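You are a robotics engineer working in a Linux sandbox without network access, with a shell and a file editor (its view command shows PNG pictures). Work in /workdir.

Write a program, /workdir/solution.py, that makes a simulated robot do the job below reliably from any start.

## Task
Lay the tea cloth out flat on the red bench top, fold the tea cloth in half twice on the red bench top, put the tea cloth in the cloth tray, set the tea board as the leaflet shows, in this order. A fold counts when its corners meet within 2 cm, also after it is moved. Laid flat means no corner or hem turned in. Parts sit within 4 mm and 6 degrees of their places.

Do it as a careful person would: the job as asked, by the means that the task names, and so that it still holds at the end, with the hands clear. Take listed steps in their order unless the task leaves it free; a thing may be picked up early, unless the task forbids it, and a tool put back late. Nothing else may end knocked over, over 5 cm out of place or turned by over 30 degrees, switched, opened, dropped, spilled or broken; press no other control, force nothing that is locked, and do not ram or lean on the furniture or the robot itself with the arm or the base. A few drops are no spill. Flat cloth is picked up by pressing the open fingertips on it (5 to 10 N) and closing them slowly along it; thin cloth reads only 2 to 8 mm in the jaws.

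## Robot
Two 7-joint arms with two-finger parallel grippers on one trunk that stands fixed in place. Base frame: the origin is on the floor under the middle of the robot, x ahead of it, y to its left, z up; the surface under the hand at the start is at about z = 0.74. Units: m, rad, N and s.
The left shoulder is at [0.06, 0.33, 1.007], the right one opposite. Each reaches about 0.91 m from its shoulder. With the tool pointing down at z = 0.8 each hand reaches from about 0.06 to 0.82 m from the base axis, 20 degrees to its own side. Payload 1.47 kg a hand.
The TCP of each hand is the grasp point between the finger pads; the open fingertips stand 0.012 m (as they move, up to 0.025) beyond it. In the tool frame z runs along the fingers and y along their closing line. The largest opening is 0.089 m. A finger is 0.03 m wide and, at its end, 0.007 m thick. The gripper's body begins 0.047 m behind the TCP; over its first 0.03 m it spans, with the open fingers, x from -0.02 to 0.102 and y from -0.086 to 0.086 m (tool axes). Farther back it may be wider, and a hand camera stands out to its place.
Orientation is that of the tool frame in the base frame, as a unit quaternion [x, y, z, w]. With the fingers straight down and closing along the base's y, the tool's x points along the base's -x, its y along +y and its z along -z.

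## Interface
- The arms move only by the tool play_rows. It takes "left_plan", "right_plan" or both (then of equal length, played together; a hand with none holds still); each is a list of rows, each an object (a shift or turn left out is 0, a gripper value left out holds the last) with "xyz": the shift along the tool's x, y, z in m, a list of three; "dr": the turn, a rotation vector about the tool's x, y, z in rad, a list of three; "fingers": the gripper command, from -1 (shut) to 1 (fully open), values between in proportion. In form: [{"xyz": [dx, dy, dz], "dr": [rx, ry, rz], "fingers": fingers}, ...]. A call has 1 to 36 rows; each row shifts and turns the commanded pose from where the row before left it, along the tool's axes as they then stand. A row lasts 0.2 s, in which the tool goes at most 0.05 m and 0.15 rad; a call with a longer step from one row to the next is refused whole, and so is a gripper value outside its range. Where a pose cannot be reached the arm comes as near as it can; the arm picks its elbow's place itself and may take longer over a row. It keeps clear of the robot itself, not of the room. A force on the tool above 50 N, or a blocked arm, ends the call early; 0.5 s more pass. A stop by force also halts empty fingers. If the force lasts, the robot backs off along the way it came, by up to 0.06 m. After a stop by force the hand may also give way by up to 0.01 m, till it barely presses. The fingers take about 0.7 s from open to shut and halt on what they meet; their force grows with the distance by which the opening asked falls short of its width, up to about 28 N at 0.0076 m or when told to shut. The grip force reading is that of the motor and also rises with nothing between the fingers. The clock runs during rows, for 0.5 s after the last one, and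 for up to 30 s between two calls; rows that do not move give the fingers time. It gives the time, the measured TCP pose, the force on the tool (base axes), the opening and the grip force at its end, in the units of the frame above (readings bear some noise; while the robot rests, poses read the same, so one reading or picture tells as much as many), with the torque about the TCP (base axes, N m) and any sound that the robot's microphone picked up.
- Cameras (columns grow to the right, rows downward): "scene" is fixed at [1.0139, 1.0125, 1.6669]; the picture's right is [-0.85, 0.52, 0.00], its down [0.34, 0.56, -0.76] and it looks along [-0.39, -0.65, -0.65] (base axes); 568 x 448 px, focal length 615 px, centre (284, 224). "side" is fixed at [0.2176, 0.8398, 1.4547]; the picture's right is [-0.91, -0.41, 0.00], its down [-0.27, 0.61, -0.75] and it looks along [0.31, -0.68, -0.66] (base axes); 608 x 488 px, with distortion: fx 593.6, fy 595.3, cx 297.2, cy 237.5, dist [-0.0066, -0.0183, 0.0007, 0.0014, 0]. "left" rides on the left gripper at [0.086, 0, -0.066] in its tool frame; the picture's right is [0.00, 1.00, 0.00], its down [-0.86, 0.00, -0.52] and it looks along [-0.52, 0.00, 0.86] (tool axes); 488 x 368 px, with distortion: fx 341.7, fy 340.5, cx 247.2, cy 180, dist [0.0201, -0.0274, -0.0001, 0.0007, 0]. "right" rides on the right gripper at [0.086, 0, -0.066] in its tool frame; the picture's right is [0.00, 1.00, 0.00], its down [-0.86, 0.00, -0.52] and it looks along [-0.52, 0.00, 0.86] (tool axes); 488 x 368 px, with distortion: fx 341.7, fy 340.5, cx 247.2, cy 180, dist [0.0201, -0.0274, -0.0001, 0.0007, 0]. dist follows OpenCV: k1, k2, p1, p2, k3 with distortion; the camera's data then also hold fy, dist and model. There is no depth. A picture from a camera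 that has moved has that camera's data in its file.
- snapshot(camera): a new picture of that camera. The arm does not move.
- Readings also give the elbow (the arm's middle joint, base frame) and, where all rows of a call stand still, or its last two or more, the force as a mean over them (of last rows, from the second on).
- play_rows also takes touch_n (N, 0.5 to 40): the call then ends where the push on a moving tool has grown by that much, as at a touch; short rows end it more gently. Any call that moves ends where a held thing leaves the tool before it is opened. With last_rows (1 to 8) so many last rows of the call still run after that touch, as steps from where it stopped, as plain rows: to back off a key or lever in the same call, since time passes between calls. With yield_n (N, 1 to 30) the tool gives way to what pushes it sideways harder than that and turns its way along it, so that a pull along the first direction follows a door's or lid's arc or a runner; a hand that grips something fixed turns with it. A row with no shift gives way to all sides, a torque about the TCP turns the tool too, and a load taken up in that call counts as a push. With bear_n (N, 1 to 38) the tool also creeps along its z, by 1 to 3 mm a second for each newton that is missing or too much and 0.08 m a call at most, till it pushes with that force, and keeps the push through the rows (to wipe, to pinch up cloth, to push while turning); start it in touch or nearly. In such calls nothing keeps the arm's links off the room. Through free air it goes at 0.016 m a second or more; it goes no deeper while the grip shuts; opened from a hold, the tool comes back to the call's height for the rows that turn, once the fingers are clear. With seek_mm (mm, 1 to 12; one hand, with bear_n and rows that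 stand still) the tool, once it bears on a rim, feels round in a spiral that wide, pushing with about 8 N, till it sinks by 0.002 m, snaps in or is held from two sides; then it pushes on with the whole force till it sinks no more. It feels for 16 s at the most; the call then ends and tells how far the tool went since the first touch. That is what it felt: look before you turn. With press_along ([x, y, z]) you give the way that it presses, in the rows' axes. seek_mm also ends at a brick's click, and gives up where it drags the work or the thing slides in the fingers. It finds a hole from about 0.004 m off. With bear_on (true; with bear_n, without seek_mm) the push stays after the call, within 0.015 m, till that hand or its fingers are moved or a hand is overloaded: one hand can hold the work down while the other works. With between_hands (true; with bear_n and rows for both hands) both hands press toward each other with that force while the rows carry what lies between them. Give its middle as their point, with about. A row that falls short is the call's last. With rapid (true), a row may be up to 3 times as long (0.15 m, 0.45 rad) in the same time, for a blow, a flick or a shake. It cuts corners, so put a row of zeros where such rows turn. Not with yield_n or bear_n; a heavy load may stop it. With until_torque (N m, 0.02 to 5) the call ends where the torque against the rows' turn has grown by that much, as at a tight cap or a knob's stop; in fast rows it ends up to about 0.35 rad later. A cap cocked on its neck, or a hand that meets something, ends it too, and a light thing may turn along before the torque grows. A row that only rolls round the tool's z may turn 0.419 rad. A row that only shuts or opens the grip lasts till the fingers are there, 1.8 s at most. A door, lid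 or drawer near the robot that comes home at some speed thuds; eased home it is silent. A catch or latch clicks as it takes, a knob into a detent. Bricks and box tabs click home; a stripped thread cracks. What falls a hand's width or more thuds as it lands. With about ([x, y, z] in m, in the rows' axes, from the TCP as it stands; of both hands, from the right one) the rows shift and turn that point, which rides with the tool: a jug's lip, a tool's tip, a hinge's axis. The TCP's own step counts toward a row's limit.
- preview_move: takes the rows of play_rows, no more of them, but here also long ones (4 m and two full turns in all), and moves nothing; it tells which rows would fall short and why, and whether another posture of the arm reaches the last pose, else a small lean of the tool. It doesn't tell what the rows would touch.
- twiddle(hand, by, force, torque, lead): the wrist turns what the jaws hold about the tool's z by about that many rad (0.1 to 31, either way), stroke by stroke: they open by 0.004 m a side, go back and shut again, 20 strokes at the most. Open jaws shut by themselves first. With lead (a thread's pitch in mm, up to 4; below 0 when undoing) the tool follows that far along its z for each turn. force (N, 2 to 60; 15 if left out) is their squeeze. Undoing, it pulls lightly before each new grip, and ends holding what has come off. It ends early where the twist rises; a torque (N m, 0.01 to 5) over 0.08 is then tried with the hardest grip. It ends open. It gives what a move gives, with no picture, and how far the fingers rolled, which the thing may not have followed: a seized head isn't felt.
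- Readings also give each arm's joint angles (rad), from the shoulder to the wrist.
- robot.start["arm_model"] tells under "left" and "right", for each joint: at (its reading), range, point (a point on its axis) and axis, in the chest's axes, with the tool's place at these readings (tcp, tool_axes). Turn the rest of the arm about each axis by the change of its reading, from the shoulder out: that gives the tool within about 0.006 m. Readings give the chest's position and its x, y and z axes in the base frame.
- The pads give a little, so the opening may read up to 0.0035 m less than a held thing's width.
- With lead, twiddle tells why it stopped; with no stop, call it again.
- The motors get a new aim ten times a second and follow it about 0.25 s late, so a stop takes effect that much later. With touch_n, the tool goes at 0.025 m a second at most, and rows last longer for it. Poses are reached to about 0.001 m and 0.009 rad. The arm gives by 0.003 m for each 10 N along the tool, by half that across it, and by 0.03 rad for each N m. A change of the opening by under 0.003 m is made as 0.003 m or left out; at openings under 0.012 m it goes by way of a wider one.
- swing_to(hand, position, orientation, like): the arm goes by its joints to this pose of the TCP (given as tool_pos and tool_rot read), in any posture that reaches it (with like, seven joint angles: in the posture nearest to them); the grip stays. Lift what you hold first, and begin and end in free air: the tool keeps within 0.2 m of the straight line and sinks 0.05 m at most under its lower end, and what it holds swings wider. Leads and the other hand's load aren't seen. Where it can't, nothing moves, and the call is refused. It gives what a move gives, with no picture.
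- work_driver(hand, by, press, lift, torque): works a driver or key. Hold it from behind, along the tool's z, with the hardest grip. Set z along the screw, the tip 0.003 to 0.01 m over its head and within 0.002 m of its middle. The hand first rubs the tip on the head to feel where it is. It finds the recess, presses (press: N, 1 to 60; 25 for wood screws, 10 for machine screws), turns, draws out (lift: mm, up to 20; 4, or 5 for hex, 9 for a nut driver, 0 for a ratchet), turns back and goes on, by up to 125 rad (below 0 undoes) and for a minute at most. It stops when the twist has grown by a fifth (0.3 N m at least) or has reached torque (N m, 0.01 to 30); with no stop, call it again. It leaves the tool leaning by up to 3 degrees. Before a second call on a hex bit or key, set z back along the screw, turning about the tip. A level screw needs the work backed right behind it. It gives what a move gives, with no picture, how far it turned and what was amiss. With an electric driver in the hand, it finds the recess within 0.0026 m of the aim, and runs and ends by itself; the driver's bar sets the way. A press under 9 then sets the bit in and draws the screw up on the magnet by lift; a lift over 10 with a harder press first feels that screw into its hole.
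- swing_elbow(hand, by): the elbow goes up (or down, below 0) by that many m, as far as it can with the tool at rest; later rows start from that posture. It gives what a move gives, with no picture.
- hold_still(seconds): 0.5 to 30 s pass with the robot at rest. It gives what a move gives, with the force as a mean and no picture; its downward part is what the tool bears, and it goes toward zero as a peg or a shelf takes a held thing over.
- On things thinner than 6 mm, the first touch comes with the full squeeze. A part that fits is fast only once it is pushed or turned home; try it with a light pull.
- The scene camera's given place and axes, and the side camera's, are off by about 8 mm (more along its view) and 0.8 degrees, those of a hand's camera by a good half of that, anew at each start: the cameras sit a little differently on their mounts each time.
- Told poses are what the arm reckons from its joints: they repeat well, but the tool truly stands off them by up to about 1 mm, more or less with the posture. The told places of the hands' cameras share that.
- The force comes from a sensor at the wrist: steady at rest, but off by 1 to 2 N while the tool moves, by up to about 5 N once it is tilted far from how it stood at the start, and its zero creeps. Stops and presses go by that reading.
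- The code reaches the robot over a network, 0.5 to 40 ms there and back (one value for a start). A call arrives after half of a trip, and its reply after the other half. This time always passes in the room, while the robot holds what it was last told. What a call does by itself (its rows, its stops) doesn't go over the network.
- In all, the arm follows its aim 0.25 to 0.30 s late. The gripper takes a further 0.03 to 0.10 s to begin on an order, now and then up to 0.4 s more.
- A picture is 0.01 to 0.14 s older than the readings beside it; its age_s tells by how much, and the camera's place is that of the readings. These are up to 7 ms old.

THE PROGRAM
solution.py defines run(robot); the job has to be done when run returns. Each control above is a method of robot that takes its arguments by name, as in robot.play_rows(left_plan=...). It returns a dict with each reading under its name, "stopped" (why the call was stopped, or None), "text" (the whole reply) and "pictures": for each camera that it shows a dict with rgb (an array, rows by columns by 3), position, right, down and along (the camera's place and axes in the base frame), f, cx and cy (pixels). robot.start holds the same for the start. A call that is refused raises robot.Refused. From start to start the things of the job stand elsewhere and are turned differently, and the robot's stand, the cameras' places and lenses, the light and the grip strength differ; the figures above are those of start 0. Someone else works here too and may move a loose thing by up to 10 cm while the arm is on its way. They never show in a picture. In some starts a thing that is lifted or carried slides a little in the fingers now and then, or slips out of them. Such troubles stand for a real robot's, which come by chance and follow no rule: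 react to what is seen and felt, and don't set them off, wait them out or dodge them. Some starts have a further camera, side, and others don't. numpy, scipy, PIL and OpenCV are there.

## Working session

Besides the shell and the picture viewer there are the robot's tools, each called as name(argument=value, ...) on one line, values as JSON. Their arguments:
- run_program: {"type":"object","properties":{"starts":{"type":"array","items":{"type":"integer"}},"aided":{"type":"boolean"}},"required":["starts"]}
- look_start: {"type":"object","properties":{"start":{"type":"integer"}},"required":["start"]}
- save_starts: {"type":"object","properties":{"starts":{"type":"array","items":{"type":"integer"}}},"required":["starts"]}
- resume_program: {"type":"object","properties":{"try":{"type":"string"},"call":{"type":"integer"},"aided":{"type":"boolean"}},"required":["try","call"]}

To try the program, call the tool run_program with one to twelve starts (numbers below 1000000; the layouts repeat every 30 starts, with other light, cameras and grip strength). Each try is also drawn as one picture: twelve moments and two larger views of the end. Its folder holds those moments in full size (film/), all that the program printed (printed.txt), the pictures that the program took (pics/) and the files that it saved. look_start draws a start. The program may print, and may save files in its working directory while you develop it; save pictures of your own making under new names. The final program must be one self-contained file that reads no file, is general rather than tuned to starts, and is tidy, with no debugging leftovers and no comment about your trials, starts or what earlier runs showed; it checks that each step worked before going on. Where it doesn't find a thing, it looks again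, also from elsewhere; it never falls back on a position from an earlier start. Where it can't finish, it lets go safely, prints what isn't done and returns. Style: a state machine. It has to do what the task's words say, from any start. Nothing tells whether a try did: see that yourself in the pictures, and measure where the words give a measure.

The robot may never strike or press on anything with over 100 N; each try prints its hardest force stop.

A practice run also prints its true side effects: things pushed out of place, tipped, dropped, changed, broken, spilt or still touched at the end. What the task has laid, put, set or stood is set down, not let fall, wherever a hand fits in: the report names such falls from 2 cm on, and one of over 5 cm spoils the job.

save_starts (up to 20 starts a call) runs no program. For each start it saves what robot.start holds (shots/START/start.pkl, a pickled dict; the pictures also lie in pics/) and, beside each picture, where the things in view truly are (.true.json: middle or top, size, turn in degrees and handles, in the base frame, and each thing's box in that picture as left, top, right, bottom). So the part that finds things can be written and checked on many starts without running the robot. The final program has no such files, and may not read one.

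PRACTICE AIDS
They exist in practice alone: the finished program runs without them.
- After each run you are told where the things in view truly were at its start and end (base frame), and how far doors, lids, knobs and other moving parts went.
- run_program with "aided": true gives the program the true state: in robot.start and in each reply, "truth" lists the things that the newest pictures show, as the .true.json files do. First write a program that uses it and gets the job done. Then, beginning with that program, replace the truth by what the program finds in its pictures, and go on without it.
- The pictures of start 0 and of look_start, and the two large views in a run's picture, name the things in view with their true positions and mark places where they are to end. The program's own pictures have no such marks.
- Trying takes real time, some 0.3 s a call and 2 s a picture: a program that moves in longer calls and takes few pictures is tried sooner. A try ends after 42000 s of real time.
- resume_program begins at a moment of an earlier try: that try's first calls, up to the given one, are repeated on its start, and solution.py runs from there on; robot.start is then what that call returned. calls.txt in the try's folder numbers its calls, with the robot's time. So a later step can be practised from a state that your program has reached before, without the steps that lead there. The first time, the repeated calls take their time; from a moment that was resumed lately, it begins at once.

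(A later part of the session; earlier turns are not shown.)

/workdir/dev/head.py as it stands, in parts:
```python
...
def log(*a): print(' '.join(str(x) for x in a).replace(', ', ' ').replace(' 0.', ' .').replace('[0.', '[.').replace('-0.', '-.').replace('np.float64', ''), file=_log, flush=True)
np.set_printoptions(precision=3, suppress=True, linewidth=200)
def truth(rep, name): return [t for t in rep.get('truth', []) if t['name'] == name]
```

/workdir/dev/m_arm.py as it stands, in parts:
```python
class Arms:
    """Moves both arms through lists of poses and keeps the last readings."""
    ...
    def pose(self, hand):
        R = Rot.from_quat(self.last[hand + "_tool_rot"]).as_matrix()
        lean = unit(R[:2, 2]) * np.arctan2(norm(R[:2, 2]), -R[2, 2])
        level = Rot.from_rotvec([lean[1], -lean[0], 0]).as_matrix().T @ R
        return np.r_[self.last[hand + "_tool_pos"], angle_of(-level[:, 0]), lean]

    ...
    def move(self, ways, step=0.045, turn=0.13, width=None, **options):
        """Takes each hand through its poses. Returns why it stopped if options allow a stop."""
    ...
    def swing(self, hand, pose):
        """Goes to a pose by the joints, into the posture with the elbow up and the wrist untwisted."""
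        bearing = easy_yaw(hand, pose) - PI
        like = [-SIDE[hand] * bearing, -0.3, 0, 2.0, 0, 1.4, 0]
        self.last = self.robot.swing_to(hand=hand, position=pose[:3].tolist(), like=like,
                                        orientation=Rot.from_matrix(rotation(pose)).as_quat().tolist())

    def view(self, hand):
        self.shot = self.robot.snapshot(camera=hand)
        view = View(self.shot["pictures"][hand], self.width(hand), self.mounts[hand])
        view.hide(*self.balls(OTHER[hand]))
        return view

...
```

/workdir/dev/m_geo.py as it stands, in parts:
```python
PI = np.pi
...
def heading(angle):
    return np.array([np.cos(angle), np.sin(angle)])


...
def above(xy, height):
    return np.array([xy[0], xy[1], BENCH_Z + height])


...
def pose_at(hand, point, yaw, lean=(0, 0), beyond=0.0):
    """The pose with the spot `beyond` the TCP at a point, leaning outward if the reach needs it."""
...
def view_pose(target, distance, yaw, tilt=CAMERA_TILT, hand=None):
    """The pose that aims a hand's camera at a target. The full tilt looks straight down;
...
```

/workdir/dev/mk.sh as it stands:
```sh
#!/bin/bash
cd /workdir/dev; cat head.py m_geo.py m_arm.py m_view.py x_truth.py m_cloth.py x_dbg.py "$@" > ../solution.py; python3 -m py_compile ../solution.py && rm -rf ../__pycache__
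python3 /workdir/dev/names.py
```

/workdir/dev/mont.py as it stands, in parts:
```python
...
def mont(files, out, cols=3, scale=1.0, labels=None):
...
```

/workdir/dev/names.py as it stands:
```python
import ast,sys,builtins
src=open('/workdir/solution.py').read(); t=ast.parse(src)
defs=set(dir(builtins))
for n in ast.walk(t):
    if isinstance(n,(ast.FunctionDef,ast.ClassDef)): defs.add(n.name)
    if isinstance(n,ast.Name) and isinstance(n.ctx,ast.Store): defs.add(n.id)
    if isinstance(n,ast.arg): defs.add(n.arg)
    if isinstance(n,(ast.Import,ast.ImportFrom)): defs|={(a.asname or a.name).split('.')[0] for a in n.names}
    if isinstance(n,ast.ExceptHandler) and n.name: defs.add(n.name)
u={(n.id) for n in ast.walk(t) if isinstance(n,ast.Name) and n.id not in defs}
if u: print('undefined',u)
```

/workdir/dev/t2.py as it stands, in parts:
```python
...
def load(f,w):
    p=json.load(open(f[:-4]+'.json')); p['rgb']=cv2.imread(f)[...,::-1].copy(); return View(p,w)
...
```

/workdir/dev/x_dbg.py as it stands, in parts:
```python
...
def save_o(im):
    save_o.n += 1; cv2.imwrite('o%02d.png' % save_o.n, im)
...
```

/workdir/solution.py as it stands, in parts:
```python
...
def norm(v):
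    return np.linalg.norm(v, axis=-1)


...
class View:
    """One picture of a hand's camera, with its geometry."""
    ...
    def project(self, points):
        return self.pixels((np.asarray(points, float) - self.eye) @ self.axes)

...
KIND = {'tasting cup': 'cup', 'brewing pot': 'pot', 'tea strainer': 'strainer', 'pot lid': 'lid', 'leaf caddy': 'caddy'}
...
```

run_program(starts=[107,120,121,123,125,131,139,146,147,149,135,138], aided=true)

```text
start 107: the program ran to its end; ended at 76 s after 59 calls; force stops 0; side effects: none; picture: runs/071_start107/film.png
truly, at the start (base frame, m): tea cloth middle [0.639, -0.038, 0.757], its own corners [[0.628, 0.06, 0.744], [0.582, -0.018, 0.741], [0.562, -0.111, 0.741], [0.726, -0.059, 0.742]], 25% lying open; red bench top top [0.725, 0.03, 0.74], turned -90.0 degrees; tray top [0.741, 0.363, 0.745], turned -68.0 degrees; tea board middle [0.452, 0.388, 0.751], turned -84.0 degrees; brewing pot middle [0.426, -0.268, 0.771], turned -46.0 degrees; leaf caddy middle [0.632, -0.284, 0.772], turned -25.0 degrees; tasting cup middle [0.408, 0.042, 0.759], turned -174.0 degrees; tasting cup middle [0.751, -0.375, 0.759], turned 174.0 degrees; tasting cup middle [0.415, -0.125, 0.759], turned 65.0 degrees; tasting cup middle [0.552, -0.166, 0.759], turned 52.0 degrees; tea strainer middle [0.56, -0.495, 0.762], turned -150.0 degrees; pot lid middle [0.383, -0.402, 0.755], turned -79.0 degrees
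truly, at the end (base frame, m): tea cloth middle [0.639, -0.038, 0.757], its own corners [[0.628, 0.06, 0.744], [0.582, -0.018, 0.741], [0.562, -0.111, 0.741], [0.726, -0.059, 0.742]], 25% lying open; red bench top top [0.725, 0.03, 0.74], turned -90.0 degrees; tray top [0.741, 0.363, 0.745], turned -68.0 degrees; tea board middle [0.452, 0.388, 0.751], turned -84.0 degrees; brewing pot middle [0.426, -0.268, 0.771], turned -46.0 degrees; leaf caddy middle [0.632, -0.284, 0.772], turned -25.0 degrees; tasting cup middle [0.408, 0.042, 0.759], turned -174.0 degrees; tasting cup middle [0.751, -0.375, 0.759], turned 174.0 degrees; tasting cup middle [0.415, -0.125, 0.759], turned 65.0 degrees; tasting cup middle [0.552, -0.166, 0.759], turned 52.0 degrees; tea strainer middle [0.56, -0.495, 0.762], turned -150.0 degrees; pot lid middle [0.383, -0.402, 0.755], turned -79.0 degrees; lid middle [0.995, -0.51, 0.805], turned -90.0 degrees; wafer tin middle [0.995, -0.51, 0.775], turned -90.0 degrees; leaflet middle [0.889, -0.012, 0.873], turned -81.0 degrees

start 120: the program ran to its end; ended at 75 s after 62 calls; force stops 0; side effects: none; picture: runs/071_start120/film.png
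truly, at the start (base frame, m): tea cloth middle [0.613, 0.03, 0.757], its own corners [[0.593, 0.125, 0.745], [0.565, 0.027, 0.741], [0.568, -0.066, 0.741], [0.719, 0.053, 0.741]], 29% lying open; red bench top top [0.725, 0.03, 0.74], turned -90.0 degrees; tray top [0.667, 0.33, 0.745], turned -78.0 degrees; tea board middle [0.428, 0.399, 0.751], turned -85.0 degrees; brewing pot middle [0.789, -0.32, 0.771], turned -50.0 degrees; leaf caddy middle [0.468, -0.125, 0.772], turned -96.0 degrees; tasting cup middle [0.495, -0.243, 0.759], turned -28.0 degrees; tasting cup middle [0.338, -0.113, 0.759], turned 161.0 degrees; tasting cup middle [0.583, -0.18, 0.759], turned -25.0 degrees; tasting cup middle [0.595, -0.495, 0.759], turned -45.0 degrees; tea strainer middle [0.736, -0.121, 0.762], turned 23.0 degrees; pot lid middle [0.415, -0.363, 0.755], turned -73.0 degrees
truly, at the end (base frame, m): tea cloth middle [0.613, 0.03, 0.757], its own corners [[0.593, 0.125, 0.745], [0.565, 0.027, 0.741], [0.568, -0.066, 0.741], [0.719, 0.053, 0.741]], 29% lying open; red bench top top [0.725, 0.03, 0.74], turned -90.0 degrees; tray top [0.667, 0.33, 0.745], turned -78.0 degrees; tea board middle [0.428, 0.399, 0.751], turned -85.0 degrees; brewing pot middle [0.789, -0.32, 0.771], turned -50.0 degrees; leaf caddy middle [0.468, -0.125, 0.772], turned -96.0 degrees; tasting cup middle [0.495, -0.243, 0.759], turned -28.0 degrees; tasting cup middle [0.338, -0.113, 0.759], turned 161.0 degrees; tasting cup middle [0.583, -0.18, 0.759], turned -25.0 degrees; tasting cup middle [0.595, -0.495, 0.759], turned -45.0 degrees; tea strainer middle [0.736, -0.121, 0.762], turned 23.0 degrees; pot lid middle [0.415, -0.363, 0.755], turned -73.0 degrees

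start 121: the program ran to its end; ended at 58 s after 45 calls; force stops 0; side effects: none; picture: runs/071_start121/film.png
truly, at the start (base frame, m): tea cloth middle [0.559, 0.227, 0.76], its own corners [[0.513, 0.313, 0.742], [0.502, 0.216, 0.742], [0.499, 0.16, 0.741], [0.644, 0.213, 0.741]], 24% lying open; red bench top top [0.675, 0.28, 0.74], turned -90.0 degrees; tray top [0.628, 0.624, 0.745], turned -96.0 degrees; tea board middle [0.4, 0.598, 0.751], turned -91.0 degrees; brewing pot middle [0.352, 0.044, 0.771], turned -131.0 degrees; leaf caddy middle [0.545, 0.119, 0.772], turned 142.0 degrees; tasting cup middle [0.385, 0.386, 0.759], turned 25.0 degrees; tasting cup middle [0.429, -0.111, 0.759], turned -3.0 degrees; tasting cup middle [0.518, -0.26, 0.759], turned 180.0 degrees; tasting cup middle [0.628, -0.046, 0.759], turned -149.0 degrees; tea strainer middle [0.575, 0.03, 0.762], turned 90.0 degrees; pot lid middle [0.382, 0.156, 0.755], turned -10.0 degrees
truly, at the end (base frame, m): tea cloth middle [0.559, 0.227, 0.76], its own corners [[0.513, 0.313, 0.742], [0.502, 0.216, 0.742], [0.499, 0.16, 0.741], [0.644, 0.213, 0.741]], 24% lying open; red bench top top [0.675, 0.28, 0.74], turned -90.0 degrees; tray top [0.628, 0.624, 0.745], turned -96.0 degrees; tea board middle [0.4, 0.598, 0.751], turned -91.0 degrees; brewing pot middle [0.352, 0.044, 0.771], turned -131.0 degrees; leaf caddy middle [0.545, 0.119, 0.772], turned 142.0 degrees; tasting cup middle [0.385, 0.386, 0.759], turned 25.0 degrees; tasting cup middle [0.429, -0.111, 0.759], turned -3.0 degrees; tasting cup middle [0.518, -0.26, 0.759], turned 180.0 degrees; tasting cup middle [0.628, -0.046, 0.759], turned -149.0 degrees; tea strainer middle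 [0.575, 0.03, 0.762], turned 90.0 degrees; pot lid middle [0.382, 0.156, 0.755], turned -10.0 degrees

start 123: the program ran to its end; ended at 83 s after 66 calls; force stops 0; side effects: none; picture: runs/071_start123/film.png
truly, at the start (base frame, m): tea cloth middle [0.581, 0.277, 0.766], its own corners [[0.568, 0.375, 0.744], [0.535, 0.293, 0.751], [0.517, 0.187, 0.741], [0.652, 0.271, 0.741]], 21% lying open; red bench top top [0.675, 0.28, 0.74], turned -90.0 degrees; tray top [0.723, 0.614, 0.745], turned -78.0 degrees; tea board middle [0.407, 0.604, 0.751], turned -90.0 degrees; brewing pot middle [0.487, 0.114, 0.771], turned -87.0 degrees; leaf caddy middle [0.696, -0.099, 0.772], turned -10.0 degrees; tasting cup middle [0.35, -0.161, 0.759], turned -19.0 degrees; tasting cup middle [0.388, -0.045, 0.759], turned 15.0 degrees; tasting cup middle [0.557, -0.007, 0.759], turned 154.0 degrees; tasting cup middle [0.513, -0.114, 0.759], turned -148.0 degrees; tea strainer middle [0.603, -0.194, 0.762], turned 83.0 degrees; pot lid middle [0.392, 0.145, 0.755], turned -109.0 degrees; leaflet middle [0.752, 0.214, 0.873], turned -91.0 degrees
truly, at the end (base frame, m): tea cloth middle [0.581, 0.277, 0.766], its own corners [[0.568, 0.375, 0.744], [0.535, 0.293, 0.751], [0.517, 0.187, 0.741], [0.652, 0.271, 0.741]], 21% lying open; red bench top top [0.675, 0.28, 0.74], turned -90.0 degrees; tray top [0.723, 0.614, 0.745], turned -78.0 degrees; tea board middle [0.407, 0.604, 0.751], turned -90.0 degrees; brewing pot middle [0.487, 0.114, 0.771], turned -87.0 degrees; leaf caddy middle [0.696, -0.099, 0.772], turned -10.0 degrees; tasting cup middle [0.35, -0.161, 0.759], turned -19.0 degrees; tasting cup middle [0.388, -0.045,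 0.759], turned 15.0 degrees; tasting cup middle [0.557, -0.007, 0.759], turned 154.0 degrees; tasting cup middle [0.513, -0.114, 0.759], turned -148.0 degrees; tea strainer middle [0.603, -0.194, 0.762], turned 83.0 degrees; pot lid middle [0.392, 0.145, 0.755], turned -109.0 degrees; leaflet middle [0.752, 0.214, 0.873], turned -91.0 degrees

start 125: the program ran to its end; ended at 83 s after 67 calls; force stops 0; side effects: none; picture: runs/071_start125/film.png
truly, at the start (base frame, m): tea cloth middle [0.573, 0.291, 0.756], its own corners [[0.555, 0.385, 0.747], [0.529, 0.293, 0.741], [0.51, 0.202, 0.741], [0.673, 0.295, 0.741]], 30% lying open; red bench top top [0.675, 0.28, 0.74], turned -90.0 degrees; tray top [0.64, 0.519, 0.745], turned -81.0 degrees; tea board middle [0.405, 0.591, 0.751], turned -94.0 degrees; brewing pot middle [0.52, 0.038, 0.771], turned -34.0 degrees; leaf caddy middle [0.507, -0.207, 0.772], turned -29.0 degrees; tasting cup middle [0.378, 0.143, 0.759], turned 106.0 degrees; tasting cup middle [0.688, 0.05, 0.759], turned -54.0 degrees; tasting cup middle [0.392, -0.092, 0.759], turned -167.0 degrees; tasting cup middle [0.519, -0.049, 0.759], turned -100.0 degrees; tea strainer middle [0.646, -0.054, 0.762], turned -55.0 degrees; pot lid middle [0.642, 0.194, 0.755], turned -4.0 degrees; cloth tray middle [0.64, 0.519, 0.749], turned -81.0 degrees
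truly, at the end (base frame, m): tea cloth middle [0.573, 0.291, 0.756], its own corners [[0.555, 0.385, 0.747], [0.529, 0.293, 0.741], [0.51, 0.202, 0.741], [0.673, 0.295, 0.741]], 30% lying open; red bench top top [0.675, 0.28, 0.74], turned -90.0 degrees; tray top [0.64, 0.519, 0.745], turned -81.0 degrees; tea board middle [0.405, 0.591, 0.751], turned -94.0 degrees; brewing pot middle [0.52, 0.038, 0.771], turned -34.0 degrees; leaf caddy middle [0.507, -0.207, 0.772], turned -29.0 degrees; tasting cup middle [0.378, 0.143, 0.759], turned 106.0 degrees; tasting cup middle [0.688, 0.05, 0.759], turned -54.0 degrees; tasting cup middle [0.392, -0.092, 0.759], turned -167.0 degrees; tasting cup middle [0.519, -0.049, 0.759], turned -100.0 degrees; tea strainer middle [0.646, -0.054, 0.762], turned -55.0 degrees; pot lid middle [0.642, 0.194, 0.755], turned -4.0 degrees; leaflet middle [0.888, 0.221, 0.873], turned -91.0 degrees; cloth tray middle [0.64, 0.519, 0.749], turned -81.0 degrees

start 131: the program ran to its end; ended at 85 s after 68 calls; force stops 0; side effects: none; picture: runs/071_start131/film.png
truly, at the start (base frame, m): tea cloth middle [0.628, 0.248, 0.76], its own corners [[0.579, 0.334, 0.744], [0.582, 0.239, 0.741], [0.6, 0.152, 0.741], [0.715, 0.278, 0.741]], 23% lying open; red bench top top [0.725, 0.23, 0.74], turned -90.0 degrees; tray top [0.764, 0.461, 0.745], turned -114.0 degrees; tea board middle [0.44, 0.548, 0.751], turned -83.0 degrees; brewing pot middle [0.592, -0.186, 0.771], turned -39.0 degrees; leaf caddy middle [0.444, -0.032, 0.772], turned 96.0 degrees; tasting cup middle [0.446, 0.089, 0.759], turned -67.0 degrees; tasting cup middle [0.57, -0.016, 0.759], turned 34.0 degrees; tasting cup middle [0.714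, -0.028, 0.759], turned -129.0 degrees; tasting cup middle [0.719, 0.202, 0.759], turned -97.0 degrees; tea strainer middle [0.394, -0.115, 0.762], turned -55.0 degrees; pot lid middle [0.445, 0.21, 0.755], turned 55.0 degrees; cloth tray middle [0.764, 0.461, 0.749], turned -114.0 degrees
truly, at the end (base frame, m): tea cloth middle [0.628, 0.248, 0.76], its own corners [[0.579, 0.334, 0.744], [0.582, 0.239, 0.741], [0.6, 0.152, 0.741], [0.715, 0.278, 0.741]], 23% lying open; red bench top top [0.725, 0.23, 0.74], turned -90.0 degrees; tray top [0.764, 0.461, 0.745], turned -114.0 degrees; tea board middle [0.44, 0.548, 0.751], turned -83.0 degrees; brewing pot middle [0.592, -0.186, 0.771], turned -39.0 degrees; leaf caddy middle [0.444, -0.032, 0.772], turned 96.0 degrees; tasting cup middle [0.446, 0.089, 0.759], turned -67.0 degrees; tasting cup middle [0.57, -0.016, 0.759], turned 34.0 degrees; tasting cup middle [0.714, -0.028, 0.759], turned -129.0 degrees; tasting cup middle [0.719, 0.202, 0.759], turned -97.0 degrees; tea strainer middle [0.394, -0.115, 0.762], turned -55.0 degrees; pot lid middle [0.445, 0.21, 0.755], turned 55.0 degrees

start 139: the program ran to its end; ended at 20 s after 15 calls; force stops 0; side effects: none; picture: runs/071_start139/film.png
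truly, at the start (base frame, m): tea cloth middle [0.513, 0.277, 0.772], its own corners [[0.499, 0.378, 0.741], [0.469, 0.29, 0.751], [0.454, 0.177, 0.789], [0.584, 0.296, 0.742]], 21% lying open; red bench top top [0.725, 0.33, 0.74], turned -90.0 degrees; tray top [0.743, 0.666, 0.745], turned -115.0 degrees; tea board middle [0.434, 0.589, 0.751], turned -85.0 degrees; brewing pot middle [0.489, 0.17, 0.771], turned 23.0 degrees; leaf caddy middle [0.42, 0.052, 0.772], turned -146.0 degrees; tasting cup middle [0.587, 0.095, 0.759], turned -42.0 degrees; tasting cup middle [0.496, -0.021, 0.759], turned -179.0 degrees; tasting cup middle [0.714, 0.193, 0.759], turned 167.0 degrees; tasting cup middle [0.615, -0.06, 0.759], turned -145.0 degrees; tea strainer middle [0.463, -0.167, 0.762], turned 120.0 degrees; pot lid middle [0.422, 0.328, 0.755], turned 110.0 degrees
truly, at the end (base frame, m): tea cloth middle [0.513, 0.277, 0.772], its own corners [[0.499, 0.378, 0.741], [0.469, 0.29, 0.751], [0.454, 0.177, 0.789], [0.584, 0.296, 0.742]], 21% lying open; red bench top top [0.725, 0.33, 0.74], turned -90.0 degrees; tray top [0.743, 0.666, 0.745], turned -115.0 degrees; tea board middle [0.434, 0.589, 0.751], turned -85.0 degrees; brewing pot middle [0.489, 0.17, 0.771], turned 23.0 degrees; leaf caddy middle [0.42, 0.052, 0.772], turned -146.0 degrees; tasting cup middle [0.587, 0.095, 0.759], turned -42.0 degrees; tasting cup middle [0.496, -0.021, 0.759], turned -179.0 degrees; tasting cup middle [0.714, 0.193, 0.759], turned 167.0 degrees; tasting cup middle [0.615, -0.06, 0.759], turned -145.0 degrees; tea strainer middle [0.463, -0.167, 0.762], turned 120.0 degrees; pot lid middle [0.422, 0.328, 0.755], turned 110.0 degrees

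start 146: the program ran to its end; ended at 71 s after 62 calls; force stops 0; side effects: none; picture: runs/071_start146/film.png
truly, at the start (base frame, m): tea cloth middle [0.506, 0.021, 0.76], its own corners [[0.474, 0.107, 0.746], [0.467, 0.01, 0.741], [0.492, -0.084, 0.741], [0.573, 0.053, 0.741]], 19% lying open; red bench top top [0.675, -0.02, 0.74], turned -90.0 degrees; tray top [0.704, 0.314, 0.745], turned -92.0 degrees; tea board middle [0.396, 0.25, 0.751], turned -81.0 degrees; brewing pot middle [0.436, -0.248, 0.771], turned 36.0 degrees; leaf caddy middle [0.429, -0.158, 0.772], turned 171.0 degrees; tasting cup middle [0.565, -0.183, 0.759], turned 76.0 degrees; tasting cup middle [0.345, -0.409, 0.759], turned 12.0 degrees; tasting cup middle [0.568, -0.253, 0.759], turned 91.0 degrees; tasting cup middle [0.327, -0.133, 0.759], turned 22.0 degrees; tea strainer middle [0.648, -0.229, 0.762], turned 40.0 degrees; pot lid middle [0.525, -0.391, 0.755], turned -57.0 degrees; cloth tray middle [0.704, 0.314, 0.749], turned -92.0 degrees
truly, at the end (base frame, m): tea cloth middle [0.506, 0.021, 0.76], its own corners [[0.474, 0.107, 0.746], [0.467, 0.01, 0.741], [0.492, -0.084, 0.741], [0.573, 0.053, 0.741]], 19% lying open; red bench top top [0.675, -0.02, 0.74], turned -90.0 degrees; tray top [0.704, 0.314, 0.745], turned -92.0 degrees; tea board middle [0.396, 0.25, 0.751], turned -81.0 degrees; brewing pot middle [0.436, -0.248, 0.771], turned 36.0 degrees; leaf caddy middle [0.429, -0.158, 0.772], turned 171.0 degrees; tasting cup middle [0.565, -0.183, 0.759], turned 76.0 degrees; tasting cup middle [0.345, -0.409, 0.759], turned 12.0 degrees; tasting cup middle [0.568, -0.253, 0.759], turned 91.0 degrees; tasting cup middle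 [0.327, -0.133, 0.759], turned 22.0 degrees; tea strainer middle [0.648, -0.229, 0.762], turned 40.0 degrees; pot lid middle [0.525, -0.391, 0.755], turned -57.0 degrees

start 147: the program ran to its end; ended at 57 s after 45 calls; force stops 0; side effects: none; picture: runs/071_start147/film.png
truly, at the start (base frame, m): tea cloth middle [0.516, 0.282, 0.759], its own corners [[0.504, 0.376, 0.744], [0.46, 0.3, 0.744], [0.454, 0.199, 0.741], [0.634, 0.306, 0.741]], 28% lying open; red bench top top [0.625, 0.28, 0.74], turned -90.0 degrees; tray top [0.606, 0.6, 0.745], turned -94.0 degrees; tea board middle [0.342, 0.6, 0.751], turned -86.0 degrees; brewing pot middle [0.572, -0.035, 0.771], turned -6.0 degrees; leaf caddy middle [0.459, 0.013, 0.772], turned -119.0 degrees; tasting cup middle [0.296, -0.093, 0.759], turned 174.0 degrees; tasting cup middle [0.317, 0.234, 0.759], turned 19.0 degrees; tasting cup middle [0.366, 0.041, 0.759], turned -64.0 degrees; tasting cup middle [0.283, 0.109, 0.759], turned -162.0 degrees; tea strainer middle [0.472, -0.129, 0.762], turned 133.0 degrees; pot lid middle [0.327, 0.311, 0.755], turned -24.0 degrees; leaflet middle [0.774, 0.197, 0.873], turned -98.0 degrees; cloth tray middle [0.606, 0.6, 0.749], turned -94.0 degrees
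truly, at the end (base frame, m): tea cloth middle [0.516, 0.282, 0.759], its own corners [[0.504, 0.376, 0.744], [0.46, 0.3, 0.744], [0.454, 0.199, 0.741], [0.634, 0.306, 0.741]], 28% lying open; red bench top top [0.625, 0.28, 0.74], turned -90.0 degrees; tray top [0.606, 0.6, 0.745], turned -94.0 degrees; tea board middle [0.342, 0.6, 0.751], turned -86.0 degrees; brewing pot middle [0.572, -0.035, 0.771], turned -6.0 degrees; leaf caddy middle [0.459, 0.013, 0.772], turned -119.0 degrees; tasting cup middle [0.296, -0.093, 0.759], turned 174.0 degrees; tasting cup middle [0.317, 0.234, 0.759], turned 19.0 degrees; tasting cup middle [0.366, 0.041, 0.759], turned -64.0 degrees; tasting cup middle [0.283, 0.109, 0.759], turned -162.0 degrees; tea strainer middle [0.472, -0.129, 0.762], turned 133.0 degrees; pot lid middle [0.327, 0.311, 0.755], turned -24.0 degrees; cloth tray middle [0.606, 0.6, 0.749], turned -94.0 degrees

start 149: the program ran to its end; ended at 77 s after 63 calls; force stops 0; side effects: none; picture: runs/071_start149/film.png
truly, at the start (base frame, m): tea cloth middle [0.496, -0.135, 0.758], its own corners [[0.48, -0.046, 0.75], [0.439, -0.127, 0.745], [0.437, -0.219, 0.741], [0.611, -0.11, 0.741]], 25% lying open; red bench top top [0.675, -0.12, 0.74], turned -90.0 degrees; tray top [0.731, 0.177, 0.745], turned -99.0 degrees; tea board middle [0.399, 0.239, 0.751], turned -94.0 degrees; brewing pot middle [0.512, -0.354, 0.771], turned 55.0 degrees; leaf caddy middle [0.389, -0.379, 0.772], turned -7.0 degrees; tasting cup middle [0.332, 0.011, 0.759], turned 18.0 degrees; tasting cup middle [0.351, -0.623, 0.759], turned 91.0 degrees; tasting cup middle [0.369, -0.228, 0.759], turned 51.0 degrees; tasting cup middle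 [0.382, -0.469, 0.759], turned 95.0 degrees; tea strainer middle [0.65, -0.438, 0.762], turned 83.0 degrees; pot lid middle [0.503, -0.507, 0.755], turned -164.0 degrees
truly, at the end (base frame, m): tea cloth middle [0.496, -0.135, 0.758], its own corners [[0.48, -0.046, 0.75], [0.439, -0.127, 0.745], [0.437, -0.219, 0.741], [0.611, -0.11, 0.741]], 25% lying open; red bench top top [0.675, -0.12, 0.74], turned -90.0 degrees; tray top [0.731, 0.177, 0.745], turned -99.0 degrees; tea board middle [0.399, 0.239, 0.751], turned -94.0 degrees; brewing pot middle [0.512, -0.354, 0.771], turned 55.0 degrees; leaf caddy middle [0.389, -0.379, 0.772], turned -7.0 degrees; tasting cup middle [0.332, 0.011, 0.759], turned 18.0 degrees; tasting cup middle [0.351, -0.623, 0.759], turned 91.0 degrees; tasting cup middle [0.369, -0.228, 0.759], turned 51.0 degrees; tasting cup middle [0.382, -0.469, 0.759], turned 95.0 degrees; tea strainer middle [0.65, -0.438, 0.762], turned 83.0 degrees; pot lid middle [0.503, -0.507, 0.755], turned -164.0 degrees

start 135: the program ran to its end; ended at 80 s after 66 calls; force stops 0; side effects: none; picture: runs/071_start135/film.png
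truly, at the start (base frame, m): tea cloth middle [0.482, 0.211, 0.76], its own corners [[0.463, 0.308, 0.743], [0.443, 0.218, 0.741], [0.44, 0.113, 0.741], [0.557, 0.185, 0.741]], 19% lying open; red bench top top [0.575, 0.23, 0.74], turned -90.0 degrees; tray top [0.516, 0.551, 0.745], turned -94.0 degrees; tea board middle [0.288, 0.514, 0.751], turned -85.0 degrees; brewing pot middle [0.24, 0.064, 0.771], turned -74.0 degrees; leaf caddy middle [0.359, -0.163, 0.772], turned 44.0 degrees; tasting cup middle [0.189, 0.148, 0.759], turned -170.0 degrees; tasting cup middle [0.319, 0.001, 0.759], turned -114.0 degrees; tasting cup middle [0.448, -0.217, 0.759], turned -163.0 degrees; tasting cup middle [0.52, 0.097, 0.759], turned 98.0 degrees; tea strainer middle [0.223, -0.05, 0.762], turned 58.0 degrees; pot lid middle [0.441, -0.048, 0.755], turned 89.0 degrees; leaflet middle [0.716, 0.172, 0.873], turned -85.0 degrees; cloth tray middle [0.516, 0.551, 0.749], turned -94.0 degrees
truly, at the end (base frame, m): tea cloth middle [0.482, 0.211, 0.76], its own corners [[0.463, 0.308, 0.743], [0.443, 0.218, 0.741], [0.44, 0.113, 0.741], [0.557, 0.185, 0.741]], 19% lying open; red bench top top [0.575, 0.23, 0.74], turned -90.0 degrees; tray top [0.516, 0.551, 0.745], turned -94.0 degrees; tea board middle [0.288, 0.514, 0.751], turned -85.0 degrees; brewing pot middle [0.24, 0.064, 0.771], turned -74.0 degrees; leaf caddy middle [0.359, -0.163, 0.772], turned 44.0 degrees; tasting cup middle [0.189, 0.148, 0.759], turned -170.0 degrees; tasting cup middle [0.319, 0.001, 0.759], turned -114.0 degrees; tasting cup middle [0.448, -0.217, 0.759], turned -163.0 degrees; tasting cup middle [0.52, 0.097, 0.759], turned 98.0 degrees; tea strainer middle [0.223, -0.05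, 0.762], turned 58.0 degrees; pot lid middle [0.441, -0.048, 0.755], turned 89.0 degrees

start 138: the program ran to its end; ended at 69 s after 62 calls; force stops 0; side effects: none; picture: runs/071_start138/film.png
truly, at the start (base frame, m): tea cloth middle [0.653, -0.095, 0.758], its own corners [[0.606, -0.007, 0.745], [0.605, -0.104, 0.741], [0.617, -0.183, 0.741], [0.734, -0.077, 0.741]], 24% lying open; red bench top top [0.775, -0.12, 0.74], turned -90.0 degrees; tray top [0.72, 0.224, 0.745], turned -90.0 degrees; tea board middle [0.502, 0.312, 0.751], turned -92.0 degrees; brewing pot middle [0.762, -0.308, 0.771], turned -55.0 degrees; leaf caddy middle [0.434, -0.11, 0.772], turned -61.0 degrees; tasting cup middle [0.676, -0.392, 0.759], turned -34.0 degrees; tasting cup middle [0.453, -0.191, 0.759], turned -135.0 degrees; tasting cup middle [0.584, -0.52, 0.759], turned -33.0 degrees; tasting cup middle [0.528, -0.336, 0.759], turned 133.0 degrees; tea strainer middle [0.451, -0.302, 0.762], turned -5.0 degrees; pot lid middle [0.66, -0.287, 0.755], turned 129.0 degrees; cloth tray middle [0.72, 0.224, 0.749], turned -90.0 degrees
truly, at the end (base frame, m): tea cloth middle [0.653, -0.095, 0.758], its own corners [[0.606, -0.007, 0.745], [0.605, -0.104, 0.741], [0.617, -0.183, 0.741], [0.734, -0.077, 0.741]], 24% lying open; red bench top top [0.775, -0.12, 0.74], turned -90.0 degrees; tray top [0.72, 0.224, 0.745], turned -90.0 degrees; tea board middle [0.502, 0.312, 0.751], turned -92.0 degrees; brewing pot middle [0.762, -0.308, 0.771], turned -55.0 degrees; leaf caddy middle [0.434, -0.11, 0.772], turned -61.0 degrees; tasting cup middle [0.676, -0.392, 0.759], turned -34.0 degrees; tasting cup middle [0.453, -0.191,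 0.759], turned -135.0 degrees; tasting cup middle [0.584, -0.52, 0.759], turned -33.0 degrees; tasting cup middle [0.528, -0.336, 0.759], turned 133.0 degrees; tea strainer middle [0.451, -0.302, 0.762], turned -5.0 degrees; pot lid middle [0.66, -0.287, 0.755], turned 129.0 degrees
```

```bash
cd /workdir && for d in runs/071_*; do grep -H -A1 -E "SHORT|Error|Trouble|Refused" $d/log.txt | tail -2 | cut -c1-220; done; grep -h "^-1.5 .24\|^1.5 .42" runs/071_start135/log.txt runs/071_start149/log.txt; python3 - <<'P'
import pickle,cv2,numpy as np,sys
sys.path.insert(0,'dev'); exec(open('solution.py').read()); from mont import mont
D,T=pickle.load(open('runs/071_start107/data.pkl','rb')); ims=[];L=[]
for tag,h,d,p,tr in D:
    v=View.__new__(View); v.__dict__.update(d)
    if tag.startswith('side'):
        c=v.project(min([t['centre'] for t in T if KIND.get(t['name'])==tag[5:]],key=lambda c:norm(v.project(c)-[244,184]))).astype(int)
        ims.append(cv2.resize(v.rgb[max(c[1]-80,0):c[1]+80,c[0]-80:c[0]+80][::-1,::-1,::-1].copy(),(400,400),interpolation=cv2.INTER_CUBIC)); L.append(tag)
print(L); mont(ims,'view/a.png',4,0.8,L)
P
```

```text
runs/071_start107/log.txt:<run_path>.Trouble: the right hand fell short
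runs/071_start107/log.txt-
runs/071_start121/log.txt:<run_path>.Trouble: a move was stopped: stopped in row 5 (right hand): the arm was blocked; the commanded pose is now the measured one
runs/071_start121/log.txt-
runs/071_start135/log.txt:<run_path>.Trouble: the left hand fell short
runs/071_start135/log.txt-
runs/071_start139/log.txt:<run_path>.Trouble: a move was stopped: stopped in row 4 (right hand): the arm was blocked; the commanded pose is now the measured one
runs/071_start139/log.txt-
runs/071_start147/log.txt:<run_path>.Trouble: a move was stopped: stopped in row 2 (right hand): the arm was blocked; the commanded pose is now the measured one
runs/071_start147/log.txt-
1.5 .42 [-.173 -.515 .028 2.244 -.469 1.66 2.044]
-1.5 .24 [.312 -1.405 -1.169 2.585 -.88 1.48 -1.021]
1.5 .42 [.243 -.375 .389 2.124 -.384 1.52 1.883]
-1.5 .24 [1.154 -.691 -1.155 2.498 -.382 1.025 -1.447]
['side strainer', 'side lid', 'side cup']
```

View /workdir/view/a.png

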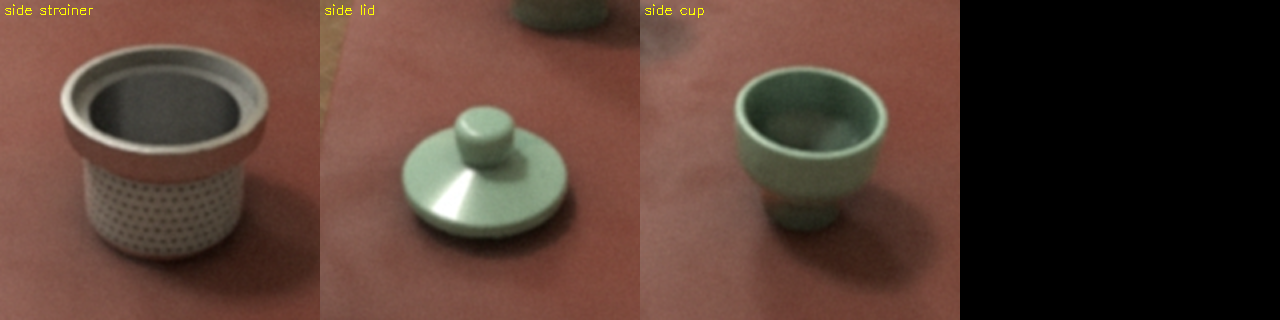

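```bash
cd /workdir && grep -h SHORT runs/071_*/log.txt | cut -c1-220; for s in 121 139 147; do tail -3 runs/071_start$s/calls.txt | tr '\n' ';'; echo; ls runs/071_start$s/film | tail -2; done; python3 - <<'P'
import sys,glob; sys.path.insert(0,'/workdir/dev'); from mont import mont
F=[sorted(glob.glob('/workdir/runs/071_start%d/film/*'%s))[-1] for s in (121,139,147)]
print(F); mont(F,'/workdir/view/a.png',3,1.0)
P
python3 -c "
import pickle;s=pickle.load(open('/workdir/shots/0/start.pkl','rb'));m=s['arm_model']
for h in m: print(h, m[h])" | cut -c1-1500
```

```text
SHORT right [ .751 -.428  .963  1.787 -.004  .38 ] [ .749 -.428  .886  1.789  .     .379] [-.34 1.227 .358 .401 .037 1.611 1.152]
SHORT left [ .166  .18   .919  2.187  .315 -.445] [ .243  .165  .92   2.303  .353 -.392] [1.491 -2.011 -.869 3.157 -1.178 1.569 .597]
43 55.7 s hold_still;44 55.7 s snapshot;45 57.9 s play_rows;
10_58s.png
11_58s.png
13 18.5 s snapshot;14 18.5 s snapshot;15 19.8 s play_rows;
10_20s.png
11_20s.png
43 55.0 s hold_still;44 55.1 s snapshot;45 56.7 s play_rows;
10_57s.png
11_57s.png
['/workdir/runs/071_start121/film/11_58s.png', '/workdir/runs/071_start139/film/11_20s.png', '/workdir/runs/071_start147/film/11_57s.png']
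left {'at': [1.494, -0.55973, -1.08507, 2.1094, -0.50353, 1.34582, -2.53893], 'range': [[-3.05433, 3.05433], [-2.02458, 2.05949], [-3.05433, 3.05433], [-0.05236, 3.15905], [-3.05433, 3.05433], [-1.65806, 3.10669], [-3.05433, 3.05433]], 'point': [[0.06, 0.33, 0.0], [0.06, 0.33, 0.0], [0.0481, 0.4851, 0.2483], [0.096, 0.4679, 0.2613], [0.4048, 0.3011, 0.2516], [0.4048, 0.3011, 0.2516], [0.4676, 0.2581, 0.1546]], 'axis': [[0.0, 0.0, -1.0], [0.9971, 0.0767, 0.0], [0.0407, -0.5293, -0.8474], [0.4081, 0.783, -0.4695], [-0.8038, 0.5519, 0.2219], [0.5663, 0.8242, 0.0012], [-0.0017, -0.0003, 1.0]], 'slides': [False, False, False, False, False, False, False], 'tcp': [0.4679, 0.2582, 0.0049], 'tool_axes': [[-1.0, -0.0007, -0.0017], [-0.0007, 1.0, 0.0003], [0.0017, 0.0003, -1.0]]}
right {'at': [1.45054, -0.48171, -0.85207, 2.0635, -0.36233, 1.41983, -2.42601], 'range': [[-3.05433, 3.05433], [-2.02458, 2.05949], [-3.05433, 3.05433], [-0.05236, 3.15905], [-3.05433, 3.05433], [-1.65806, 3.10669], [-3.05433, 3.05433]], 'point': [[0.06, -0.33, 0.0], [0.06, -0.33, 0.0], [0.0437, -0.4648, 0.2596], [0.0866, -0.4391, 0.2757], [0.3684, -0.2306, 0.2959], [0.3684, -0.2306, 0.2959], [0.4259, -0.1808, 0.1989]], 'axis': [[0.0, 0.0, 1.0], [-0.9928, 0.12, 0.0], [-0.0556, -0.46, 0.8862], [-0.5736, 0.7412, 0.3488], [0.7464, 0.6483, -0.1504], [-0.656, 0.7548, -0.0018], [0.0012, -0.0013, -1.0]], 'slides': [False, False, False, False, False, False, False], 'tcp': [0.4261, -0.181, 0.0491], 'tool_axes': [[-1.0, 0.0001, -0.0012], [0.0001, 1.0, -0.0013], [0.0012, -0.0013, -1.0]]}
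```

View /workdir/view/a.png

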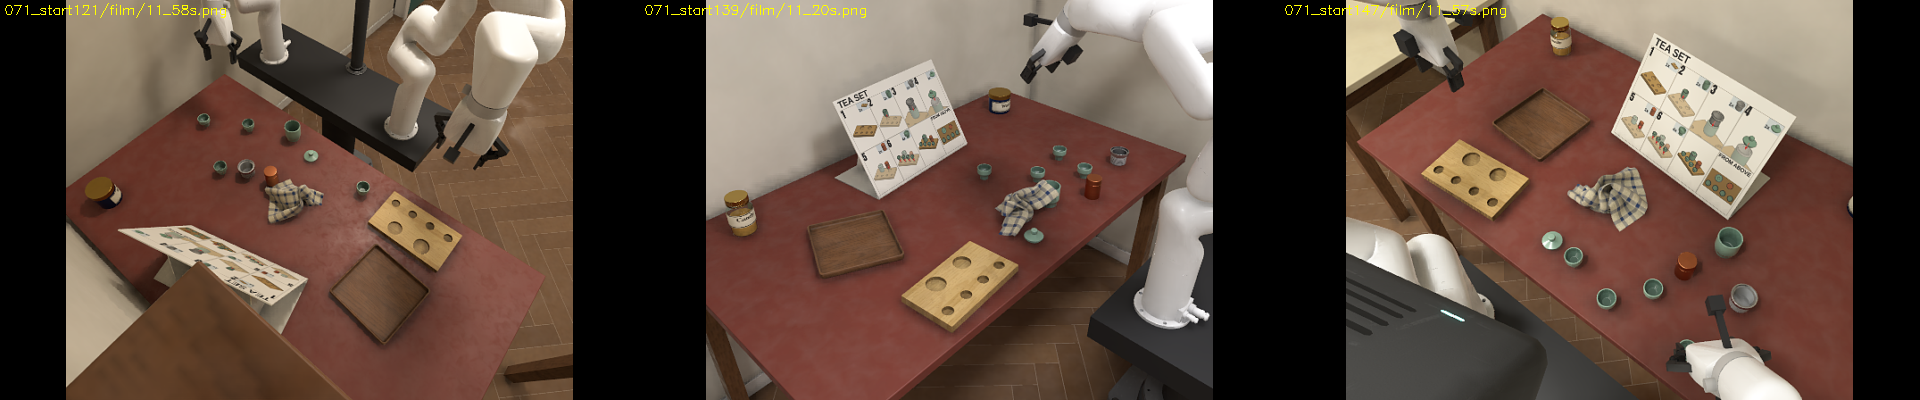

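```bash
cd /workdir && cat > dev/ld.py <<'P'
import pickle,cv2,numpy as np,sys,glob
sys.path.insert(0,'/workdir/dev'); from mont import mont
def load(path):
    D,T=pickle.load(open(path,'rb')); out=[]
    for tag,h,d,p,tr in D:
        v=View.__new__(View); v.__dict__.update(d); v.tag,v.hand,v.pose,v.truth=tag,h,p,tr; out.append(v)
    return out,T
P
python3 - <<'P'
exec(open('/workdir/solution.py').read()); exec(open('/workdir/dev/ld.py').read())
ims=[];L=[]
for s in (121,139,147,131,123,125,135,120):
    V,T=load('/workdir/runs/071_start%d/data.pkl'%s); v=V[7]; im=v.rgb[...,::-1].copy()
    for y in np.arange(-0.4,-1.01,-0.1):
        for x in (0.3,0.5,0.7):
            p=v.project([x,y,0]).astype(int); cv2.circle(im,tuple(p.tolist()),2,(0,255,0),-1)
        cv2.putText(im,'%.1f'%-y,(p[0]-8,p[1]-5),0,0.35,(0,255,255),1)
    ims.append(im[:,150:]); L.append('%d end %.2f'%(s,[t for t in T if t['name']=='red bench top'][0]['top'][1]-.695))
mont(ims,'/workdir/view/a.png',4,1.0,L)
P
```

```text
Traceback (most recent call last):
  File "<stdin>", line 4, in <module>
IndexError: list index out of range
```

View /workdir/view/a.png

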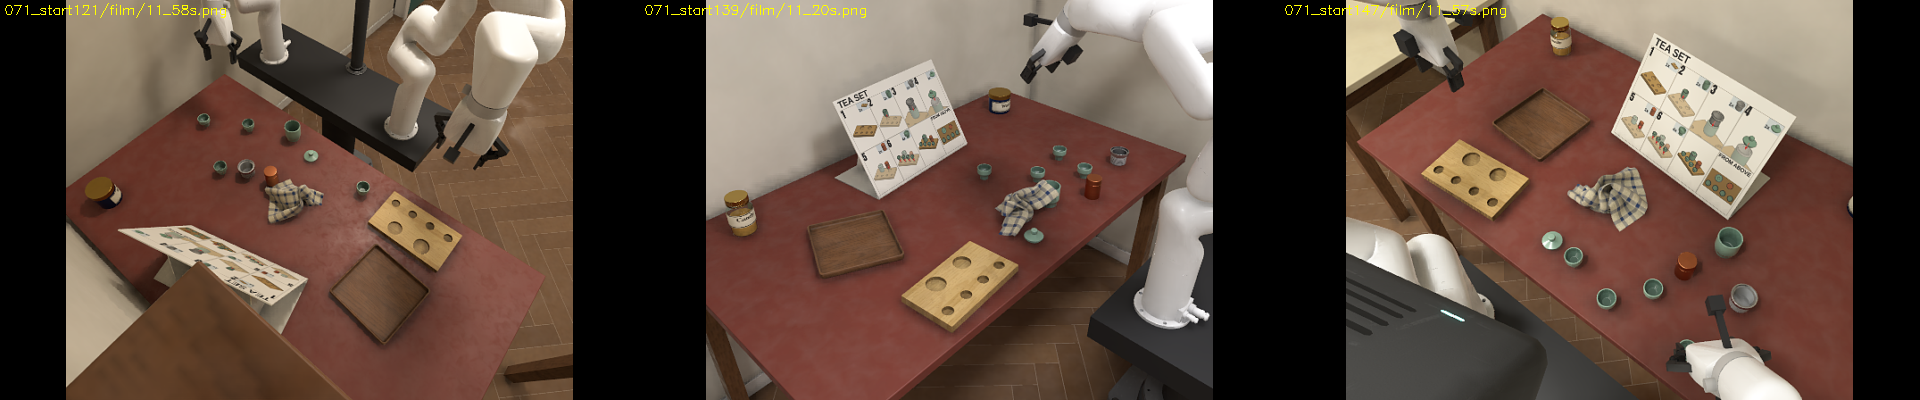

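```bash
cd /workdir && python3 - <<'P'
exec(open('/workdir/solution.py').read()); exec(open('/workdir/dev/ld.py').read())
ims=[];L=[]
for s in (121,139,147,131,135,120):
    V,T=load('/workdir/runs/071_start%d/data.pkl'%s); v=V[5]; im=v.rgb[...,::-1].copy()
    for y in np.arange(-0.4,-1.01,-0.1):
        for x in (0.5,0.7,0.9):
            p=v.project([x,y,0]).astype(int); cv2.circle(im,tuple(p.tolist()),2,(0,255,0),-1)
        cv2.putText(im,'%.1f'%-y,(p[0]-8,p[1]-5),0,0.35,(0,255,255),1)
    ims.append(im[:,200:]); L.append('%d end %.2f'%(s,[t for t in T if t['name']=='red bench top'][0]['top'][1]-.695))
mont(ims,'/workdir/view/a.png',6,1.0,L)
P
```

```text
(no output)
```

View /workdir/view/a.png

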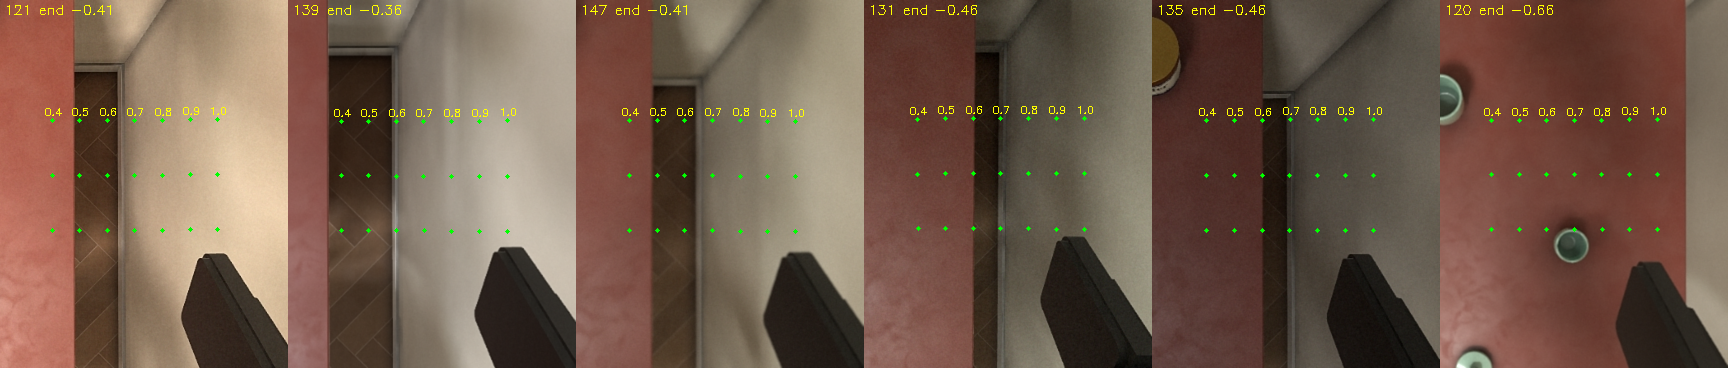

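```bash
cd /workdir
cat > dev/e28.py <<'P'
def go(robot):
    a = Arms(robot); h = 'right'
    a.swing('left', pose_at('left', [0.4, 0.5, 1.1], PI)); a.swing(h, pose_at(h, [0.45, -0.3, 1.1], PI))
    def e(tag): log(tag, a.pose(h)[:3], np.array(a.last[h + '_elbow']), np.array(a.last[h + '_joint angles']).round(2))
    e('swing')
    for z in (0.86, 1.05):
        for x, ys in ((0.55, (-0.35, -0.2, 0.0)), (0.4, (0.1, -0.05, -0.2, -0.35)), (0.3, (-0.2, -0.05, 0.1))):
            for y in ys: a.move({h: pose_at(h, [x, y, z], PI)}); e('down')
    for x, y in ((0.38, 0.0), (0.68, -0.2), (0.68, -0.38), (0.53, -0.38), (0.38, -0.38), (0.38, -0.2)):
        a.move({h: view_pose(above([x, y], 0), 0.5, PI, hand=h)}); e('view')
    a.last = robot.swing_elbow(hand=h, by=0.2); e('raised')
    for x, y in ((0.38, -0.3), (0.45, -0.2), (0.38, -0.3)):
        a.move({h: view_pose(above([x, y], 0), 0.5, PI, hand=h)}); e('view')
    for yaw in (0, 0.9):
        a.swing('left', pose_at('left', [0.45, 0.33 + 0.3 * yaw, 1.15], yaw, 1.05 * heading(yaw))); save_o(a.view('left').rgb[::-1, ::-1, ::-1])
    v = a.view('left'); pickle.dump(v.__dict__, open('v.pkl', 'wb'))
P
dev/mk.sh e28.py
```

```text
(no output)
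```

run_program(starts=[149], aided=true)

```text
start 149: the program ran to its end; ended at 66 s after 37 calls; force stops 0; side effects: none; picture: runs/072_start149/film.png
truly, at the start (base frame, m): tea cloth middle [0.496, -0.135, 0.758], its own corners [[0.48, -0.046, 0.75], [0.439, -0.127, 0.745], [0.437, -0.219, 0.741], [0.611, -0.11, 0.741]], 25% lying open; red bench top top [0.675, -0.12, 0.74], turned -90.0 degrees; tray top [0.731, 0.177, 0.745], turned -99.0 degrees; tea board middle [0.399, 0.239, 0.751], turned -94.0 degrees; brewing pot middle [0.512, -0.354, 0.771], turned 55.0 degrees; leaf caddy middle [0.389, -0.379, 0.772], turned -7.0 degrees; tasting cup middle [0.332, 0.011, 0.759], turned 18.0 degrees; tasting cup middle [0.351, -0.623, 0.759], turned 91.0 degrees; tasting cup middle [0.369, -0.228, 0.759], turned 51.0 degrees; tasting cup middle [0.382, -0.469, 0.759], turned 95.0 degrees; tea strainer middle [0.65, -0.438, 0.762], turned 83.0 degrees; pot lid middle [0.503, -0.507, 0.755], turned -164.0 degrees
truly, at the end (base frame, m): tea cloth middle [0.496, -0.135, 0.758], its own corners [[0.48, -0.046, 0.75], [0.439, -0.127, 0.745], [0.437, -0.219, 0.741], [0.611, -0.11, 0.741]], 25% lying open; red bench top top [0.675, -0.12, 0.74], turned -90.0 degrees; tray top [0.731, 0.177, 0.745], turned -99.0 degrees; tea board middle [0.399, 0.239, 0.751], turned -94.0 degrees; brewing pot middle [0.512, -0.354, 0.771], turned 55.0 degrees; leaf caddy middle [0.389, -0.379, 0.772], turned -7.0 degrees; tasting cup middle [0.332, 0.011, 0.759], turned 18.0 degrees; tasting cup middle [0.351, -0.623, 0.759], turned 91.0 degrees; tasting cup middle [0.369, -0.228, 0.759], turned 51.0 degrees; tasting cup middle [0.382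, -0.469, 0.759], turned 95.0 degrees; tea strainer middle [0.65, -0.438, 0.762], turned 83.0 degrees; pot lid middle [0.503, -0.507, 0.755], turned -164.0 degrees
```

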